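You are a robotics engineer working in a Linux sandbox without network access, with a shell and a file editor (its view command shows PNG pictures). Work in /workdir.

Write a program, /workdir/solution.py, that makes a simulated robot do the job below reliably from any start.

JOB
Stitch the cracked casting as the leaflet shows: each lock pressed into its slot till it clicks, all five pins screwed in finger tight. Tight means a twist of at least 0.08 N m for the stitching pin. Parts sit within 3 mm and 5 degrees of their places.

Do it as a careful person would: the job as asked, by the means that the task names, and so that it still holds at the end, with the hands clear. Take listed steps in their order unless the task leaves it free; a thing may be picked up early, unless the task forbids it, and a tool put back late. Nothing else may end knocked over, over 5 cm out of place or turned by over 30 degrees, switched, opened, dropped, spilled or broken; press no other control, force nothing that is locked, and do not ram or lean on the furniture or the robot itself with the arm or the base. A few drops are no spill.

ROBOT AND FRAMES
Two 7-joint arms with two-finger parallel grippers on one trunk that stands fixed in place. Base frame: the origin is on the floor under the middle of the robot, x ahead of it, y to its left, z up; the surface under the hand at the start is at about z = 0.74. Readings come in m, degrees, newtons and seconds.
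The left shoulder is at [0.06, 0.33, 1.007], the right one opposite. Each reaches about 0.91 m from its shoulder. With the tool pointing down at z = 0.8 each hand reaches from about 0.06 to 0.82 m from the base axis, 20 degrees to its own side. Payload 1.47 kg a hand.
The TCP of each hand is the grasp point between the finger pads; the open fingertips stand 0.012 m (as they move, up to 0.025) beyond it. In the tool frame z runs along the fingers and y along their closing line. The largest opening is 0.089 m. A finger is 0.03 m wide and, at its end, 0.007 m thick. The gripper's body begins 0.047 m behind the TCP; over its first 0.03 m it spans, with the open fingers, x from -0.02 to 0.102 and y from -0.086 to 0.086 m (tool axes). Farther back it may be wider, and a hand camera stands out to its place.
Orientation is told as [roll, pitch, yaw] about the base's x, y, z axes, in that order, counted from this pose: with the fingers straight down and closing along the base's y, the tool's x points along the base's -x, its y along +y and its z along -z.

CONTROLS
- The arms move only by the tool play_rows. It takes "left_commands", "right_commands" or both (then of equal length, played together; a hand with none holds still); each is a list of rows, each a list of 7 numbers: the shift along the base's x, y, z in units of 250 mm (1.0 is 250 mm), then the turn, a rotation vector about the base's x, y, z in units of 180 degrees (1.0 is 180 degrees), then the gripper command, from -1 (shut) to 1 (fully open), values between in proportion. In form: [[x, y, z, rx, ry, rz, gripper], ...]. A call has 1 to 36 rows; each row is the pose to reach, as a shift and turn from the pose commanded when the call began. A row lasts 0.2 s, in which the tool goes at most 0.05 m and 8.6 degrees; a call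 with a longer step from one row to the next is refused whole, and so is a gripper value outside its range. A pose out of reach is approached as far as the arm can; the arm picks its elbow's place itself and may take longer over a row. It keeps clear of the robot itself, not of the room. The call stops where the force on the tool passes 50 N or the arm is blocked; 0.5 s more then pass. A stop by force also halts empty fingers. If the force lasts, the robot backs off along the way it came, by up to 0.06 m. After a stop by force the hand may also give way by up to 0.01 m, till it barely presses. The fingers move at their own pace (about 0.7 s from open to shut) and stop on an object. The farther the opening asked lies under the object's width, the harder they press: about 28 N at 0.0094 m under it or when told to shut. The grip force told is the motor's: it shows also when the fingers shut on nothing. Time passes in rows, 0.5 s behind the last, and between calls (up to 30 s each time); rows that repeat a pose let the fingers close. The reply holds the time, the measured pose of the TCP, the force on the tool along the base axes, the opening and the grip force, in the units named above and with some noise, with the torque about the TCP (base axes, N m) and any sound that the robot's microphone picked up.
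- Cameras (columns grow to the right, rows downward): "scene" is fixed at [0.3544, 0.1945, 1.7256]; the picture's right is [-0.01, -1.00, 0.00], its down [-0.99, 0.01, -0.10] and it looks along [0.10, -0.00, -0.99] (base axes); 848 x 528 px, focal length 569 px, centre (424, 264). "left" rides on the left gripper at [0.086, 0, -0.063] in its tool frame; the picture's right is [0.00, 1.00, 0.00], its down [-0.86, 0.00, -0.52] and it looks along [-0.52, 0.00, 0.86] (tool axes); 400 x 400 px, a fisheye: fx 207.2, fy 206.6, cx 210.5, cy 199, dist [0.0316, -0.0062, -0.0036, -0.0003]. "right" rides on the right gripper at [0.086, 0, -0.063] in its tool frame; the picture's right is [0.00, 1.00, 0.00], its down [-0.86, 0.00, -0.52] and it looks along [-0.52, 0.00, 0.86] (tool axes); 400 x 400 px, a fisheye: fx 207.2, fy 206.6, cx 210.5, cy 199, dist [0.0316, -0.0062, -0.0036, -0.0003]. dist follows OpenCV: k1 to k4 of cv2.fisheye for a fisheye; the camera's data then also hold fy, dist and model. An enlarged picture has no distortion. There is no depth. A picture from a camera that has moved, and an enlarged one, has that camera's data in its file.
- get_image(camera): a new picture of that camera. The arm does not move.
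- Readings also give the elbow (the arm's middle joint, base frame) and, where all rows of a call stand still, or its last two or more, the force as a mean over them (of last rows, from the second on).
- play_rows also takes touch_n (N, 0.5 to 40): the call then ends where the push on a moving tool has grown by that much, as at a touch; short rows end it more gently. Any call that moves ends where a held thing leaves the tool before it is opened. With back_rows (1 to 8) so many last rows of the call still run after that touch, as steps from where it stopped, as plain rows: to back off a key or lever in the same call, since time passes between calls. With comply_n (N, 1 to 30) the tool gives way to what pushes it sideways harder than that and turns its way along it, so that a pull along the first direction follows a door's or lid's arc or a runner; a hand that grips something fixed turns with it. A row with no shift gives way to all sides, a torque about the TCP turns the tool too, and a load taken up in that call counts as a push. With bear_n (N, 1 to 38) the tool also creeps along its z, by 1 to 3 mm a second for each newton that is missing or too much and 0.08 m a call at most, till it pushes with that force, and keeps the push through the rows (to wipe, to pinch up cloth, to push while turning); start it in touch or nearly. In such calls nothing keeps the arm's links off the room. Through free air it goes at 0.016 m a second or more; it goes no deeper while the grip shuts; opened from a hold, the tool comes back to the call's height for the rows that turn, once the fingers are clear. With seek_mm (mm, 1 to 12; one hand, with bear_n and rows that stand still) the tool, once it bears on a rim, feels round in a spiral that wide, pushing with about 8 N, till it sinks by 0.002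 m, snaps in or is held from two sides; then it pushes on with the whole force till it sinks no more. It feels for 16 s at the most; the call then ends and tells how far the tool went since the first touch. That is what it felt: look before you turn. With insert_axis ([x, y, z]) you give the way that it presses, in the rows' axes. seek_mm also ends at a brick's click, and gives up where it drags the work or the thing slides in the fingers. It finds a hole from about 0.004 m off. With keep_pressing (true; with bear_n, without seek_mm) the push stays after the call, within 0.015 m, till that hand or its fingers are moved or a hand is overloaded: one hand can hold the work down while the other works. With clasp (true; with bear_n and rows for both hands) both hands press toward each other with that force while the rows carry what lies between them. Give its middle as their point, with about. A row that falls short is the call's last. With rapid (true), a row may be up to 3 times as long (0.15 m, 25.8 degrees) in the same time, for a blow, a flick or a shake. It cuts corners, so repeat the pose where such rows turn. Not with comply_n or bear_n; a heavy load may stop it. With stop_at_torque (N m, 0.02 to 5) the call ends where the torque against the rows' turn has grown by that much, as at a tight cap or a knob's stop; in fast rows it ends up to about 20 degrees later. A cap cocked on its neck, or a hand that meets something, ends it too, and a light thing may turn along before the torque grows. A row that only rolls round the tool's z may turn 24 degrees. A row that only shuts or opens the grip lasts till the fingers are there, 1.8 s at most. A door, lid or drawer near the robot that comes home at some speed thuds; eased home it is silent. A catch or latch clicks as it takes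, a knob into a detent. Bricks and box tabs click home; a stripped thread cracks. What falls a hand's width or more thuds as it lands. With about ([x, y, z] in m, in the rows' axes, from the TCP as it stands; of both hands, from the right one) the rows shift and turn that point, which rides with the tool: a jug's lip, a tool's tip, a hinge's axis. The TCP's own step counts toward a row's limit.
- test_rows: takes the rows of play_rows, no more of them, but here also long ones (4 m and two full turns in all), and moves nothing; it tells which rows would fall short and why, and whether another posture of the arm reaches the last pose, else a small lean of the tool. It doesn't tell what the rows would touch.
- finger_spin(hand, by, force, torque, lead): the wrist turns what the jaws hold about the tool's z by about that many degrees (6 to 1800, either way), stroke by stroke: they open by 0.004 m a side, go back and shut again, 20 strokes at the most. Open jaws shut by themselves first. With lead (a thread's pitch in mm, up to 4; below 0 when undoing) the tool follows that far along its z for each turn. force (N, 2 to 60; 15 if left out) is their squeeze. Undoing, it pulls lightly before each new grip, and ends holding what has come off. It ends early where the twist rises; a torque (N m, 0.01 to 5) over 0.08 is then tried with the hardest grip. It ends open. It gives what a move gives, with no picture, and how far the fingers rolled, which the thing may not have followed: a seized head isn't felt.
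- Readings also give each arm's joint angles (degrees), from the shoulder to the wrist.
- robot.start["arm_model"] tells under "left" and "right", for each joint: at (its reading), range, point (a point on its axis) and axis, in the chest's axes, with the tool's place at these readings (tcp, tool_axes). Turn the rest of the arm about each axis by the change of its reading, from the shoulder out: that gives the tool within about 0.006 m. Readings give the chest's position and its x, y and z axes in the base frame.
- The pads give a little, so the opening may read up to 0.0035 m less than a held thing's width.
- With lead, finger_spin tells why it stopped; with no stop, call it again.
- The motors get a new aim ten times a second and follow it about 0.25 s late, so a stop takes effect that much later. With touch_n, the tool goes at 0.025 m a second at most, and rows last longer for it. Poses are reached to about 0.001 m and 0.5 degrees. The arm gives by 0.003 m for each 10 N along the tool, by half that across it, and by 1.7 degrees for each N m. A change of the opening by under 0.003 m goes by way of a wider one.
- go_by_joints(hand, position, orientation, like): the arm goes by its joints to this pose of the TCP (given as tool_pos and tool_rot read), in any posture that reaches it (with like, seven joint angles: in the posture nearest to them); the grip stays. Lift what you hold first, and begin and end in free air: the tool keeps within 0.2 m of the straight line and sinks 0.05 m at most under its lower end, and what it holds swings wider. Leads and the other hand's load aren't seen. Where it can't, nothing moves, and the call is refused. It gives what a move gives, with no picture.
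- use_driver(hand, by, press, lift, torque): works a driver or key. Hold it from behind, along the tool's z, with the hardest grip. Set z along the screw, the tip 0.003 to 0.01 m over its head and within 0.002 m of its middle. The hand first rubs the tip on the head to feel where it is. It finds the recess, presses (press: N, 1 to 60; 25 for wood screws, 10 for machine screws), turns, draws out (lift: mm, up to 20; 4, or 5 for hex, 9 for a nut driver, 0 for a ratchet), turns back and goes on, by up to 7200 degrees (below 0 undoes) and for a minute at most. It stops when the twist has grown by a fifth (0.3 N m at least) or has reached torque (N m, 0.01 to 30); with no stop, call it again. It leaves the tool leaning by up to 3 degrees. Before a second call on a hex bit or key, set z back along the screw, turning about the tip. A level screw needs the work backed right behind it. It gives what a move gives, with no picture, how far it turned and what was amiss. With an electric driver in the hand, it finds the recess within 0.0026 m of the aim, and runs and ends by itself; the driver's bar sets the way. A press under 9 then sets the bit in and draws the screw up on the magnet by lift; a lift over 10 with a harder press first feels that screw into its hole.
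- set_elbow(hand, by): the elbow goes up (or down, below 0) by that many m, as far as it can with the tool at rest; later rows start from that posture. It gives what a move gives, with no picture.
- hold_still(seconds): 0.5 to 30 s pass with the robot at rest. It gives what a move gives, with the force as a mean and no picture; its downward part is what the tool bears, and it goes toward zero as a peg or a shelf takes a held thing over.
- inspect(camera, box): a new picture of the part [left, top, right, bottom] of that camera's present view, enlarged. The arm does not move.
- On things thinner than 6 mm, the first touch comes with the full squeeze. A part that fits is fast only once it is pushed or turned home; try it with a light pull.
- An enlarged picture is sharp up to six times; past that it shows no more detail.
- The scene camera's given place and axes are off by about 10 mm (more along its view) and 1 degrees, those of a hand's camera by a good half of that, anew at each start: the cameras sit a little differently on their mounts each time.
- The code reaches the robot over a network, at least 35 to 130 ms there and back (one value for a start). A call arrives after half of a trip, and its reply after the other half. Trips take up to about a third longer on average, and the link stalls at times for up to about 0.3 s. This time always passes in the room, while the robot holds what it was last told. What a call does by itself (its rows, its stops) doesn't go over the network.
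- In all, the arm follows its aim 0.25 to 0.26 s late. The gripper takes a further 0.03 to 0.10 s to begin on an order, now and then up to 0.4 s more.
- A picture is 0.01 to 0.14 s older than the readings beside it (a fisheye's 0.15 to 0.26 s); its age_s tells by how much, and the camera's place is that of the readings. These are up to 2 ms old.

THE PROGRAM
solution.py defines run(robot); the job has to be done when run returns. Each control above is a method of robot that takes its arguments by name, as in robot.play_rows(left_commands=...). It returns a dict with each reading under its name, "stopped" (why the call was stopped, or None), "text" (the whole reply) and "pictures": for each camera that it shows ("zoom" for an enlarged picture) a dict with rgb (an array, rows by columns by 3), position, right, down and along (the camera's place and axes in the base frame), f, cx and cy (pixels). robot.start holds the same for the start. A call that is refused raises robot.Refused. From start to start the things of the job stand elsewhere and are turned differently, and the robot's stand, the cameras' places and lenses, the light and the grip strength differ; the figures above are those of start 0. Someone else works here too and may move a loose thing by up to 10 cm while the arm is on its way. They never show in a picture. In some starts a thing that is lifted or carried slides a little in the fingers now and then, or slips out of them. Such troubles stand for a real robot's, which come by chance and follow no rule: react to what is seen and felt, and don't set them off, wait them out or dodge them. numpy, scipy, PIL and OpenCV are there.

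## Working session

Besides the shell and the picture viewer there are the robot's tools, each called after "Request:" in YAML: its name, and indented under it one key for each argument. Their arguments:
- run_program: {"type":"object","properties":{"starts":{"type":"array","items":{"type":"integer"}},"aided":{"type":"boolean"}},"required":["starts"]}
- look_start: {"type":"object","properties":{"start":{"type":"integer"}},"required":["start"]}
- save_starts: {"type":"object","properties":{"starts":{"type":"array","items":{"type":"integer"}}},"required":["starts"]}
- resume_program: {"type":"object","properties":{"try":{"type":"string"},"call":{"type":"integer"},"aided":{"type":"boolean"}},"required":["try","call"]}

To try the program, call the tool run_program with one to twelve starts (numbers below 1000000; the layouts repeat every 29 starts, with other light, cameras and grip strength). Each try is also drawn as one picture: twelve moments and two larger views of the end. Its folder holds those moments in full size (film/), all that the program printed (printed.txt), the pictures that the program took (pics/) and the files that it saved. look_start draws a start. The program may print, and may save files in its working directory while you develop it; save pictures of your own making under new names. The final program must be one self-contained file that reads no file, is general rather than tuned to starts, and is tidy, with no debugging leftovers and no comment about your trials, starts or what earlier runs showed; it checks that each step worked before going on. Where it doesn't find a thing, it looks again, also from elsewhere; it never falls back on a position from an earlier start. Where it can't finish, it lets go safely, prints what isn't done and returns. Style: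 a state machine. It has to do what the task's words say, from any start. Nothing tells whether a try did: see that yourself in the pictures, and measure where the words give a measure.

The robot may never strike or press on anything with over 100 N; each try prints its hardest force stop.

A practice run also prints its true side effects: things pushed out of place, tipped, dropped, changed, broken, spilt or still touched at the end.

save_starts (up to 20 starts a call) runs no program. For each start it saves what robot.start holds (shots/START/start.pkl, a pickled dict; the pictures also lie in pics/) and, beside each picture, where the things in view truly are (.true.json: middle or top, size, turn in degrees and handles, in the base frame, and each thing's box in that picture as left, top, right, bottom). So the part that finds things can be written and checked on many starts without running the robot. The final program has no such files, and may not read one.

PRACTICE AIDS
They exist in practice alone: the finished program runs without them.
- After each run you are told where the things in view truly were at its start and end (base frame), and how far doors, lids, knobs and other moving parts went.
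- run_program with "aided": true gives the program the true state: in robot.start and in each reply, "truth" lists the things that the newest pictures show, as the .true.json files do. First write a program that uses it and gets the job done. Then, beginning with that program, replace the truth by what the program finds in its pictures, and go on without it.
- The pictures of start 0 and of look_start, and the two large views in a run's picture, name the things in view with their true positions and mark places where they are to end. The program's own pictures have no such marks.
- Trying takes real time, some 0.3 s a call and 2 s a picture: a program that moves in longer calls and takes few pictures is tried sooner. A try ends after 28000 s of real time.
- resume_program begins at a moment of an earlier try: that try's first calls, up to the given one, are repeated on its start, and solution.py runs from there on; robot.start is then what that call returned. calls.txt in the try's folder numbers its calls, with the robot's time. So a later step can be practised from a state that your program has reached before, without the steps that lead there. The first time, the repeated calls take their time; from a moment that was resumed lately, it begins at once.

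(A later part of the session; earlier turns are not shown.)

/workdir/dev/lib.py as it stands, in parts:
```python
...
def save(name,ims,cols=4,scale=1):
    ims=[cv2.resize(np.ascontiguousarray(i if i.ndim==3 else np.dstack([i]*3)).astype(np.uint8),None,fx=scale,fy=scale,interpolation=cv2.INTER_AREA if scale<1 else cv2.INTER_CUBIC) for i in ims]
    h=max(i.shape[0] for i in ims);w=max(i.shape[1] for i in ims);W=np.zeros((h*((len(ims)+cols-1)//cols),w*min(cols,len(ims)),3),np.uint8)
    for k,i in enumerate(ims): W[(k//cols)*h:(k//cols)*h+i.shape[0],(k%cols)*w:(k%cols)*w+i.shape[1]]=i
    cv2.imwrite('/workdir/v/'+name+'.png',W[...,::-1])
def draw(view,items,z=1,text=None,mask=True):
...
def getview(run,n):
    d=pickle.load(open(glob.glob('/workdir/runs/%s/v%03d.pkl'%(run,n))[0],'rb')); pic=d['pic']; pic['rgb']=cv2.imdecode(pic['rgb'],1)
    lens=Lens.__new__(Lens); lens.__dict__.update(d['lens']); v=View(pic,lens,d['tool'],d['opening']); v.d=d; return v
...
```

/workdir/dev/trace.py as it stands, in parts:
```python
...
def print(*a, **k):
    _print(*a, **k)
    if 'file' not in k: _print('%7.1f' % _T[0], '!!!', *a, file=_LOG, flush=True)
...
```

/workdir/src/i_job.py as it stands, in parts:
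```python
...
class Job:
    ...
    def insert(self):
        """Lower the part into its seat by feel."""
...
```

```bash
cd /workdir; sed -n 1,300p src/i_*
```

```text
# ---------------------------------------------------------------------------- the job

class State(Enum):
    MAKE_ROOM = auto()
    FIND_CASTING = auto()
    CALIBRATE = auto()
    SEARCH = auto()
    CHOOSE = auto()
    DRAG = auto()
    EXAMINE = auto()
    PICK = auto()
    CARRY = auto()
    ALIGN = auto()
    INSERT = auto()
    SET_DOWN = auto()
    PRESS = auto()
    PULL = auto()
    REGRIP = auto()
    SCREW = auto()
    VERIFY = auto()
    RECOVER = auto()
    LEAVE = auto()
    END = auto()


class Job:
    """The state machine. Each state is the method of its name, which returns the next state."""

    def __init__(self, robot):
        self.hands = [Hand(robot, "left"), Hand(robot, "right")]
        self.hand = self.lead = self.hands[0]  # the one at work, and the one nearer to the casting
        self.bench = Bench()
        self.grip = self.place = self.seat = None  # the part in work, where it goes, and the seat in work
        self.holding = self.casting_seen = False
        self.lost_at = None  # where a part was last known to be before it went astray
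        self.dropped, self.confirmed = set(), set()  # shapes that have fallen, and seats whose part has felt fast
        self.failed, self.tries = [], Counter()  # tool poses that did not work, and how often each thing was tried

    def run(self):
        state = State.MAKE_ROOM
        while state is not State.END:
            try:
                state = getattr(self, state.name.lower())()
            except (Trouble, ArithmeticError, ValueError, cv2.error) as trouble:
                print(f"{state.name}: {trouble}")
                self.tries["troubles"] += 1
                if state is State.LEAVE:
                    state = State.END
                else:
                    state = State.RECOVER if self.tries["troubles"] < TROUBLES_MAX else State.LEAVE
        left = [seat.name for seat in SEATS if seat not in self.bench.done]
        print("Not done: " + ", ".join(left) if left else "All six locks are pressed in and all five pins are tight.")

    # Moves that several states make

    def count(self, what):
        self.tries[what] += 1
        return self.tries[what]

    def check_hold(self):
        if self.holding and self.hand.opening < 0.55 * min(self.grip.width, HEAD_FLATS):
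            self.holding, self.lost_at = False, self.hand.tool[:3, 3]
            self.dropped.add(self.grip.part.shape)
            raise Trouble(f"the {self.grip.part.shape.name} has slipped out")

    def travel(self, goal, opening=None, then=()):
        """Go to a pose through free air. Empty fingers take this opening, if one is given."""
        hand = self.hand
        load = apply(self.grip.held, self.grip.part.shape.skin) if self.holding else None
        stay = self.holding or opening is None
        needs = (goal, round(hand.opening if stay else opening, 3), self.bench.obstacles(), load, then)
        route = None if hand.flipped and tool_lean(goal) < 20 else plan_route(hand, *needs)
        if route is None and not hand.at_ease:
            hand.unwind()
            self.check_hold()
            route = plan_route(hand, *needs)
        if route is None:
            raise Trouble(f"the {hand.side} hand has no clear way to {goal[:3, 3].round(3)}")
        hand.asked = hand.asked if stay else opening
        stopped = hand.follow(route)
        self.check_hold()
        if distance(hand.tool, goal) > 0.015 or np.linalg.norm(turn_between(hand.tool, goal)) > 6:
            raise Trouble(f"the {hand.side} hand did not arrive ({stopped})")

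    def withdraw(self, height):
        self.hand.move(self.hand.within_reach(lifted(self.hand.tool, height), 0.002), 0.02)
        self.check_hold()

    def let_go(self):
        if self.hand.asked < self.hand.opening - 0.002:
            self.hand.grip(min(self.hand.opening + 0.01, OPENING_MAX))
        self.holding = False

    def close_on(self, tool, width, name):
        """Come down on a pose with open fingers, and shut them on something of this width."""
        hand = self.hand
        above = lifted(tool, max((hand.tool - tool)[2, 3] - 0.004, 0.0))
        stopped = hand.follow(sweep(hand.tool, above, step=0.005) + sweep(above, tool, step=0.005), touch_n=6)
        if stopped and distance(hand.tool, tool) > 0.0025:
            raise Trouble(f"the fingers met something on their way to the {name}")
        if not stopped:
            hand.settle(tool, np.zeros(3), 0.0009)
        hand.grip(0.0)
        if not width - 0.004 < hand.opening < width + 0.0035:
            raise Trouble(f"the fingers shut to {1000 * hand.opening:.0f} mm, not on the {name}")

    def park(self):
        self.travel(pose([0.33, 0.5 * self.hand.sign, 1.05], tool_axes(-90 * self.hand.sign)))

    def take_hand(self, hand):
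        if hand is not self.hand and not self.holding:
            self.park()
            self.hand = hand

    def overview(self, spot, side, height=0.25):
        """A wide view from over a spot, with the camera on the gripper's left (1) or right (-1)."""
        hand = self.hand
        tool = hand.within_reach(pose([spot[0], spot[1] - 0.075 * side, TABLE + height], tool_axes(-90 * side, 10)))
        for _ in range(10):
            if gripper_gap(tool, OPENING_MAX, self.bench.obstacles()) < 0.02:
                tool = hand.pulled(tool, 0.02)
        self.travel(tool, OPENING_MAX)
        hand.steady()
        return hand.look()

    @property
    def wanted(self):
        """The shape that the leaflet's present step takes."""
        return next(seat.shape for seat in SEATS if seat not in self.bench.done)

    def open_seats(self):
        return [seat for seat in SEATS if seat.shape is self.wanted and seat not in self.bench.filled]

    def plan_fetch(self, hand, part, bound=math.inf):
        rests = mat_rests(self.bench, hand, self.lead, part)
        return plan_grip(self.bench, hand, part, self.open_seats(), rests, self.failed, bound)

    def resume(self):
        """The state in which the work goes on."""
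        if not self.casting_seen:
            return State.FIND_CASTING
        if self.holding:
            return State.CARRY if self.count("carry") < 7 else State.SET_DOWN
        return State.SEARCH if self.bench.missing() else State.CHOOSE

    # Finding things

    def make_room(self):
        self.hand = self.hands[1]
        self.park()
        self.hand = self.lead
        return State.FIND_CASTING

    def find_casting(self):
        bench, top = self.bench, TABLE + CASTING_HEIGHT
        for x, y in ((0.55, 0.22), (0.55, 0.0), (0.55, 0.45), (0.42, 0.15)):
            view = self.overview((x, y * self.hand.sign), self.hand.sign)
            score, casting = match_casting(view, np.array([*view.camera[:2, 3], top]), 0.3, range(0, 360, 6), 0.003)
            if score > 0.45:
                near = self.overview((min(casting[0, 3], 0.62), casting[1, 3] + 0.05 * self.hand.sign), self.hand.sign)
                yaws = heading(casting[:3, 0]) + np.arange(-5, 6)
                score, casting = match_casting(near, casting[:3, 3], 0.04, yaws, 0.002)
                if score > 0.5:
                    bench.casting, self.casting_seen = casting, True
                    self.lead = min(self.hands, key=lambda hand: np.linalg.norm(casting[:3, 3] - hand.shoulder))
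                    if self.hand.lens.calibrated and bench.track_casting(self.hand.look(casting[:3, 3], 0.12)):
                        return self.resume()
                    balance_colours(self.hand.lens, [view, near], [casting, casting])
                    bench.map_out(view)
                    bench.map_out(near)
                    return State.CALIBRATE
        self.take_hand(self.hands[self.hand is self.hands[0]])
        raise Trouble("the casting is not to be seen")

    def calibrate(self):
        """Fit the camera's mount to close views of the casting from several sides."""
        hand, bench, views = self.hand, self.bench, []
        extra = 17 * (self.count(("calibrate", hand.side)) - 1)
        for yaw, pitch, along in ((-90, 0, 0.05), (180, 0, 0.06), (180, -15, 0),
                                  (180, 20, 0), (180, 0, -0.06), (90, 0, -0.05)):
            target = bench.casting[:3, 3] + [0, along * hand.sign, 0]
            axes = tool_axes(hand.sign * (yaw + extra), pitch)
            tool = hand.within_reach(pose(target - 0.1 * axes[:, 2], axes))
            if gripper_gap(tool, 0.06, bench.obstacles()) > 0.015 and abs(hand.roll_at(tool)) < 150:
                self.travel(tool, 0.06)
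                hand.steady()
                views.append(hand.look(target, 0.08))
        known = not hand.lens.calibrated and any(other.lens.calibrated for other in self.hands)
        casting = calibrate(hand.lens, views, bench.casting, 0.0003 if known else 0.012, bench.filled)
        if casting is None:
            self.casting_seen = known
            raise Trouble(f"the {hand.side} camera's views of the casting do not agree")
        bench.casting = bench.casting if known else casting
        return self.resume()

    def fit_for_work(self, hand):
        return hand.lens.calibrated or self.tries["calibrate", hand.side] < 4

    def stations(self):
        """Where to look from, in turn: hand, spot, the camera's side, height, and whether to be thorough."""
        lead, other, sign = self.lead, self.hands[self.lead is self.hands[0]], self.lead.sign
        centre = self.bench.casting[:2, 3] + np.array([0.015, 0.025]) * (self.tries["search"] % 3 - 1)
        if self.lost_at is not None:
            for side in (self.hand.sign, -self.hand.sign):
                yield self.hand, self.lost_at[:2], side, 0.19, True
        for x, y in ((-0.02, -0.22), (-0.02, 0.02), (-0.02, 0.27)):
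            yield lead, centre + [x, y * sign], sign * (1 if y > -0.1 else -1), 0.25, False
        for x, y in ((0.1, 0.3), (-0.14, 0.28), (-0.14, 0.0), (0.06, 0.03), (-0.14, -0.24)):
            yield lead, centre + [x, y * sign], sign * (1 if y > 0.01 else -1), 0.2, True
        for x, y in ((0.1, -0.28), (-0.1, -0.25), (0.0, -0.05)):
            yield other, centre + [x, y * sign], -sign, 0.2, True

    def scan(self, view, thorough):
        """Look closely at whatever in a wide view may be a part that is missing."""
        bench = self.bench
        bench.forget_unlikely(view)
        for colour, size in (("gold", 0.06), ("steel", 0.035)):
            seen = []
            while any(shape.colour == colour for shape in bench.missing()) and len(seen) < 16:
                spots = [spot for spot in bench.spots(view, colour, thorough)
                         if all(np.linalg.norm(spot - other) > 0.006 for other in seen)]
                if not spots:
                    break
                seen.append(spots[0])
                spot, close = spots[0], self.hand.look(spots[0], size)
                glimpse = bench.sight(colour, [close], spot, 0.022)
                if glimpse is not None and math.hypot(*(glimpse.middle - spot)[:2]) > 0.008:
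                    spot, close = glimpse.middle, self.hand.look(glimpse.middle, size)
                bench.note(colour, close, spot, thorough)

    def search(self):
        """Look from one station after another till every part is known. At first, three are needed for the map."""
        bench, first = self.bench, self.count("search") == 1
        bench.unclear = []
        for index, (hand, spot, side, height, thorough) in enumerate(self.stations()):
            if not bench.missing() and not (first and index < 3):
                break
            if self.fit_for_work(hand):
                self.take_hand(hand)
                if not hand.lens.calibrated:
                    return State.CALIBRATE
                try:
                    view = self.overview(spot, side, height)
                except Trouble as trouble:
                    print(f"SEARCH: {trouble}")
                    continue
                if first:
                    bench.map_out(view)
                self.scan(view, thorough)
        self.lost_at = None
        return State.CHOOSE

    def choose(self):
        """Take the leaflet's next step with the hand and the part that make it easiest."""
        bench = self.bench
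        if len(bench.done) == len(SEATS):
            return State.LEAVE
        shape = self.wanted
        hands = sorted(filter(self.fit_for_work, self.hands), key=lambda hand: hand is not self.hand)
        unfinished = [(hand, seat) for hand in hands for seat in SEATS if seat in bench.filled - bench.done
                      and reach_cost(hand, pose(seat.frame(bench.casting, -0.02)[:3, 3], tool_axes(180))) < 2]
        best = None
        for hand in hands:
            change = 0 if hand is self.hand else 4 if hand.lens.calibrated else 7
            if best is None and any(other is hand for other, _ in unfinished):
                self.seat = next(seat for other, seat in unfinished if other is hand)
                self.take_hand(hand)
                return State.CALIBRATE if not hand.lens.calibrated else State.REGRIP if shape is PIN else State.PRESS
            for part in bench.loose if self.open_seats() else ():
                if part.shape is shape:
                    grip = self.plan_fetch(hand, part, (math.inf if best is None else best.cost) - change)
                    best = best if grip is None else grip._replace(cost=grip.cost + change)
        if best is None:
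            if bench.stuck(shape) is not None and self.count(("drag", len(bench.done))) <= 10:
                return State.DRAG
            if self.count(("choose", len(bench.done))) > 2:
                return State.LEAVE
            bench.loose = [part for part in bench.loose if part.shape.colour != shape.colour]
            return State.SEARCH
        self.grip = best
        self.take_hand(best.hand)
        return State.EXAMINE if best.hand.lens.calibrated else State.CALIBRATE

    def drag(self):
        """Draw a part that lies in a heap, or where it cannot be gripped, into the open with the fingertips."""
        bench, part = self.bench, self.bench.stuck(self.wanted)
        over = pose(part.middle + 0.03 * UP, TOOL_DOWN)
        hand = max(filter(self.fit_for_work, self.hands),
                   key=lambda hand: min(hand.spare(over), 0.04) + 0.02 * (hand is self.hand))
        self.take_hand(hand)
        if not hand.lens.calibrated:
            return State.CALIBRATE
        bench.forget(part)
        self.overview(part.middle, hand.sign, 0.19)
        heap = bench.heap(hand.look(part.middle, 0.07), part)
        stroke = None if heap is None else plan_drag(bench, hand, heap, self.failed)
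        if stroke is None:
            return State.CHOOSE
```

```bash
cd /workdir; sed -n 301,600p src/i_*
```

```text
        self.failed.append(stroke.tool)
        self.travel(lifted(stroke.tool, 0.05), 0.0, [stroke.tool])
        touched = hand.move(shifted(stroke.tool, -0.006 * UP), 0.003, touch_n=3)
        if touched:
            way = sweep(hand.tool, shifted(hand.tool, stroke.shift), step=0.003)
            hand.follow([hand.tool] * 4 + way, bear_n=DRAG_FORCE, insert_axis=[0.0, 0.0, -1.0])
            self.lost_at, bench.doubted = part.middle + stroke.shift / 2, []
        self.withdraw(HOVER)
        return State.SEARCH if touched else State.CHOOSE

    def examine(self):
        """Look at the chosen part from over its grip; from a second place too unless it plainly stands there."""
        hand, bench, part = self.hand, self.bench, self.grip.part
        first, *others = viewpoints(bench, self.grip)
        self.failed.append(self.grip.tool)
        self.travel(first, self.grip.opening, [self.grip.tool])
        hand.steady()
        views = [hand.look(part.middle, part.shape.radius + 0.022)]
        found = bench.sight(part.shape.colour, views, part.middle, 0.016, [part])
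        if found is None or not found.stands_on_mat or found.support < 0.62:
            self.travel(next((tool for tool in others
                              if distance(tool, first) > 0.035 and hand.can_follow(sweep(hand.tool, tool))), first))
            hand.steady()
            views.append(hand.look(part.middle, part.shape.radius + 0.03))
            found = bench.sight(part.shape.colour, views, part.middle, 0.026, [part])
        bench.forget(part)
        if found is None or not found.sure:
            bench.doubted.append(part.middle)
            self.lost_at = part.middle
            raise Trouble(f"the {part.shape.name} is not where it was")
        self.failed.pop()
        tumbled = found.shape in self.dropped or not found.stands_on_mat
        if found.shape is not PIN and tumbled and not bench.knows_way_up(found):
            found = right_way_up(found, hand.look(found.middle, 0.04))
            bench.told = found.frame
        bench.loose.append(found)
        self.grip = self.plan_fetch(hand, found) if found.shape is part.shape else None
        if self.grip is None:
            raise Trouble(f"the {found.shape.name} here is not to be taken now")
        return State.PICK

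    # Bringing a part to its seat

    def pick(self):
        hand, grip, hover = self.hand, self.grip, lifted(self.grip.tool, HOVER)
        self.failed.append(grip.tool)
        if (distance(hand.tool, hover) > 0.012 or np.linalg.norm(turn_between(hand.tool, hover)) > 7
                or abs(hand.opening - grip.opening) > 0.01):
            self.travel(hover, grip.opening, [grip.tool])
        self.bench.forget(grip.part)
        self.lost_at, hand.asked = grip.part.middle, grip.opening
        self.close_on(grip.tool, grip.width, grip.part.shape.name)
        held = shifted(grip.held, (inverse(hand.tool) @ grip.tool @ grip.held - grip.held)[:3, 3] * [1, 0, 1])
        self.grip = grip._replace(held=held)
        self.failed.pop()
        self.take_up()
        return State.CARRY

    def take_up(self):
        self.holding, self.hand.clicked = True, False
        self.lost_at = self.bench.told = None
        self.tries["carry"] = self.tries["insert"] = self.tries["casting gone"] = 0
        self.withdraw(HOVER)

    def plan_onward(self):
        self.grip = self.grip._replace(tool=self.hand.tool)
        seats = self.open_seats() if self.tries["insert"] < 4 and self.tries["carry"] < 5 else []
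        rests = mat_rests(self.bench, self.hand, self.lead, self.grip.part)
        self.place = plan_place(self.bench, self.grip, seats, rests, self.failed)
        if self.place is None:
            raise Trouble(f"there is nowhere to put the {self.grip.part.shape.name}")

    def carry(self):
        self.count("carry")
        self.plan_onward()
        place = self.place
        self.failed.append(place.tool)
        self.travel(shifted(place.tool, UP * (0.018 + (place.seat.depth if place.seat else 0))), then=[place.tool])
        self.failed.pop()
        return State.ALIGN

    def align(self):
        """See how the part lies in the fingers, and where the seat is, in one picture."""
        hand, bench, shape, before = self.hand, self.bench, self.grip.part.shape, self.place
        hand.steady()
        self.check_hold()
        expected = hand.tool @ self.grip.held
        view = hand.look(apply(expected, shape.middle) - 0.01 * UP, shape.radius + 0.02)
        seen = locate_held(shape, expected, view, felt=self.tries["insert"] > 0)
        if seen.sure or (shape is PIN and seen.support > 0.55):
            self.grip = self.grip._replace(held=straightened(shape, inverse(view.tool) @ seen.frame))
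        if before.seat and not bench.track_casting(view, [(shape, seen.frame)]) and self.count("casting gone") == 1:
            self.casting_seen = False
            raise Trouble("the casting is not where it was")
        self.plan_onward()
        if self.place.seat is not before.seat or np.linalg.norm(turn_between(hand.tool, self.place.tool)) > 25 or (
                math.hypot(*(self.place.tool - hand.tool)[:2, 3]) > 0.025):
            return State.CARRY if self.tries["carry"] < 7 else State.SET_DOWN
        return State.INSERT if self.place.seat else State.SET_DOWN

    def depth_of_held(self):
        """How far the held part reaches under the casting's top."""
        lowest = apply(self.hand.tool @ self.grip.held, self.grip.part.shape.skin)[:, 2].min()
        return self.bench.casting[2, 3] - lowest

    def insert(self):
        """Lower the part into its seat by feel."""
        hand, bench, shape, seat = self.hand, self.bench, self.grip.part.shape, self.place.seat
        goal = self.place.tool
        self.count("insert")
        foot = apply(self.grip.held, shape.middle) + shape.half[2] * (-UP @ goal[:3, :3])
        above = shifted(goal, UP * (bench.casting[2, 3] - apply(goal, foot)[2] + 0.003))
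        if not hand.move(above, 0.005, touch_n=5):
            hand.settle(above, foot, 0.0005)
            self.check_hold()
            hand.shift(-UP * ((hand.tool - goal)[2, 3] + 0.002 * (shape is PIN)), 0.0009, touch_n=9)
        self.check_hold()
        enough = 0.002 if shape is PIN else 0.003
        if -0.002 < self.depth_of_held() < enough and (shape is not PIN or tool_lean(hand.tool) < 5):
            hand.follow([hand.tool] * 3, bear_n=8, seek_mm=2, insert_axis=[0.0, 0.0, -1.0])
            self.check_hold()
        depth = self.depth_of_held()
        if depth < enough:
            print(f"INSERT: the {shape.name} stopped {1000 * depth:.1f} mm deep")
            frame = shifted(hand.tool @ self.grip.held, UP * (depth - np.clip(depth, 0, 0.0005)))
            self.grip = self.grip._replace(held=inverse(hand.tool) @ frame)
            hand.shift(UP * 0.01, 0.005)
            return State.ALIGN
        self.seat, self.holding = seat, False
        bench.filled.add(seat)
        hand.relax()
        if shape is PIN and ready_to_screw(self.grip.held):
            return State.SCREW
        self.let_go()
        self.withdraw(0.04 if shape is PIN else 0.02)
        return State.CHOOSE if shape is PIN else State.PRESS

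    def set_down(self):
        """Put the held part on the mat, to take it up again in a better grip."""
        hand, part, place = self.hand, self.grip.part, self.place
        if place is not None and place.seat is None and distance(hand.tool, place.tool) < 0.05:
            if not hand.move(shifted(place.tool, 0.006 * UP), 0.005, touch_n=4):
                hand.move(shifted(place.tool, -0.0015 * UP), 0.001, touch_n=3)
        else:
            hand.shift(UP * (TABLE - hand.tool[2, 3]), 0.004, touch_n=4)
        self.check_hold()
        self.bench.told = hand.tool @ self.grip.held
        self.lost_at = apply(self.bench.told, part.shape.middle)
        self.failed.append(hand.tool)
        self.let_go()
        self.withdraw(HOVER)
        return State.SEARCH if self.count("set down") < 30 else State.LEAVE

    # Making a part fast

    def press(self):
        """Press the lock home with the shut fingertips."""
        hand, bench, seat = self.hand, self.bench, self.seat
        attempt, top = self.count(("press", seat)), bench.casting[2, 3] + LOCK_HEIGHT - SLOT_DEPTH
        yaws = heading(bench.casting[:3, 0]) + np.arange(0, 360, 90 if attempt > 2 else 180)
        above = plan_upright(bench, hand, seat, yaws, top + 0.013, 0.0)
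        if above is None:
            raise Trouble(f"{seat.name} cannot be reached")
        if distance(hand.tool, above) < 0.015 and np.linalg.norm(turn_between(hand.tool, above)) < 5:
            hand.asked = 0.0
            hand.follow([above] * 3)
        else:
            self.travel(above, 0.0)
        pressed = hand.shift(-UP * 0.033, 0.0015, touch_n=min(14 + 6 * attempt, 30)) or hand.force[2] > 12
        height = hand.tool[2, 3] - fingertip(0.0) - top
        down = pressed and abs(height) < 0.0015
        if down and hand.clicked:
            self.confirmed.add(seat)
        self.withdraw(HOVER)
        return State.PULL if attempt % 2 == 0 and seat not in self.confirmed else State.VERIFY

    def pull(self):
        """Try a lock that does not click with a light pull. If it comes out, it was upside down."""
        hand, bench, seat = self.hand, self.bench, self.seat
        lock, opening = self.see_seat().topped(-UP), 0.02
        yaws = heading(bench.casting[:3, 0]) + np.array([0, 180])
        tool = plan_upright(bench, hand, seat, yaws, bench.casting[2, 3] + 0.002, opening)
        if tool is None:
            raise Trouble(f"{seat.name} cannot be reached")
        self.travel(lifted(tool, 0.025), opening)
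        self.close_on(tool, 2 * LOBE_RADIUS, seat.name)
        self.grip = Grip(0, hand, lock, tool, 2 * LOBE_RADIUS, opening, inverse(hand.tool) @ lock.frame)
        if hand.shift(UP * 0.012, 0.001, touch_n=7) or hand.opening < LOBE_RADIUS:
            self.confirmed.add(seat)
            self.let_go()
            self.withdraw(HOVER)
            return State.VERIFY
        bench.filled.remove(seat)
        self.take_up()
        return State.CARRY

    def see_seat(self):
        """The part in the seat in work; where there is none, the seat is empty."""
        bench, seat = self.bench, self.seat
        self.hand.steady()
        middle = apply(bench.casting, [seat.x, seat.y, 0.012 if seat.shape is PIN else 0.004])
        view = self.hand.look(middle, seat.shape.radius + 0.02)
        tracked = bench.track_casting(view)
        part = locate_seated(seat, bench.casting, view)
        if part.sure:
            return part
        self.casting_seen = tracked
        if self.count(("unseen", seat)) % 2 == 0:
            bench.filled.discard(seat)
            self.confirmed.discard(seat)
            self.lost_at = middle
        raise Trouble(f"{seat.name} does not show in its seat")

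    def regrip(self):
        """Take a pin that stands in its hole by two flats, with the tool on its axis."""
        hand, bench, seat = self.hand, self.bench, self.seat
        top = seat.frame(bench.casting, seat.depth)[2, 3] + HEAD_HALF
        start = 130 - 60 * (self.tries["unseen", seat] % 3)
        tool = plan_upright(bench, hand, seat, range(0, 360, 15), top - 0.011, 0.03, start)
        if tool is None:
            raise Trouble(f"{seat.name} cannot be reached")
        self.travel(lifted(tool, 0.055), 0.03, [tool])
        pin = self.see_seat()
        top = min(pin.frame[2, 3] + HEAD_HALF, top)
        tool = plan_upright(bench, hand, seat, heading(pin.frame[:3, 0]) + np.arange(0, 360, 60), top - 0.011, 0.03)
        if tool is None:
            raise Trouble(f"{seat.name} cannot be reached")
        self.travel(lifted(tool, 0.025))
        self.close_on(tool, HEAD_FLATS, seat.name)
        return State.SCREW

    def screw(self):
        """Run the pin down in long strokes of the wrist, then tighten it."""
        hand, seat = self.hand, self.seat
        x, y, lowest = seat.frame(self.bench.casting, seat.home_depth)[:3, 3] + UP * (fingertip(HEAD_FLATS) - 0.005)
        height = max(hand.tool[2, 3], lowest)
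        if self.count(("screw", seat)) > 5:
            return State.LEAVE
        for _ in range(11):
            angle = min(hand.roll + ROLL_LIMIT, 300.0)
            sink = min(height - lowest, THREAD_PITCH * angle / 360)
            if hand.twist(hand.tool, -angle, sink, stop_at_torque=0.06):
                break
            height -= sink
            hand.grip(0.024)
            flats = min((ROLL_LIMIT - hand.roll) // 60, 5)
            hand.twist(pose([x, y, height], tool_axes(tool_yaw(hand.tool))), 60 * flats)
            hand.grip(0.0)
            if hand.opening < 0.6 * HEAD_FLATS:
                break
        hand.grip(0.024)
        reply = hand.call("finger_spin", hand=hand.side, by=360, lead=1000 * THREAD_PITCH, torque=TIGHT_TORQUE)
        if "rose to the torque" in reply["text"]:
            self.confirmed.add(seat)
        hand.grip(0.026)
        self.withdraw(0.055)
        return State.VERIFY

    def verify(self):
        """A part is done when it felt fast and is seen at its depth."""
        seat, part = self.seat, self.see_seat()
        rise = part.frame[2, 3] - seat.frame(self.bench.casting, seat.home_depth)[2, 3]
        if seat not in self.confirmed or abs(rise) > 0.002:
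            raise Trouble(f"{seat.name} is not fast yet, {1000 * rise:.1f} mm over its place")
        self.bench.done.add(seat)
        self.hand.clicked = False
        return State.CHOOSE

    # When something has gone wrong, and at the end

    def get_clear(self):
        """Let go of what is not carried, and rise from the work."""
        if not self.holding:
            self.let_go()
        if self.hand.tool[2, 3] < TABLE + 0.11:
            self.withdraw(TABLE + 0.12 - self.hand.tool[2, 3])

    def recover(self):
        self.get_clear()
        return self.resume()

    def leave(self):
        if self.holding:
            self.set_down()
        self.get_clear()
        self.park()
        return State.END


def run(robot):
    Job(robot).run()
```

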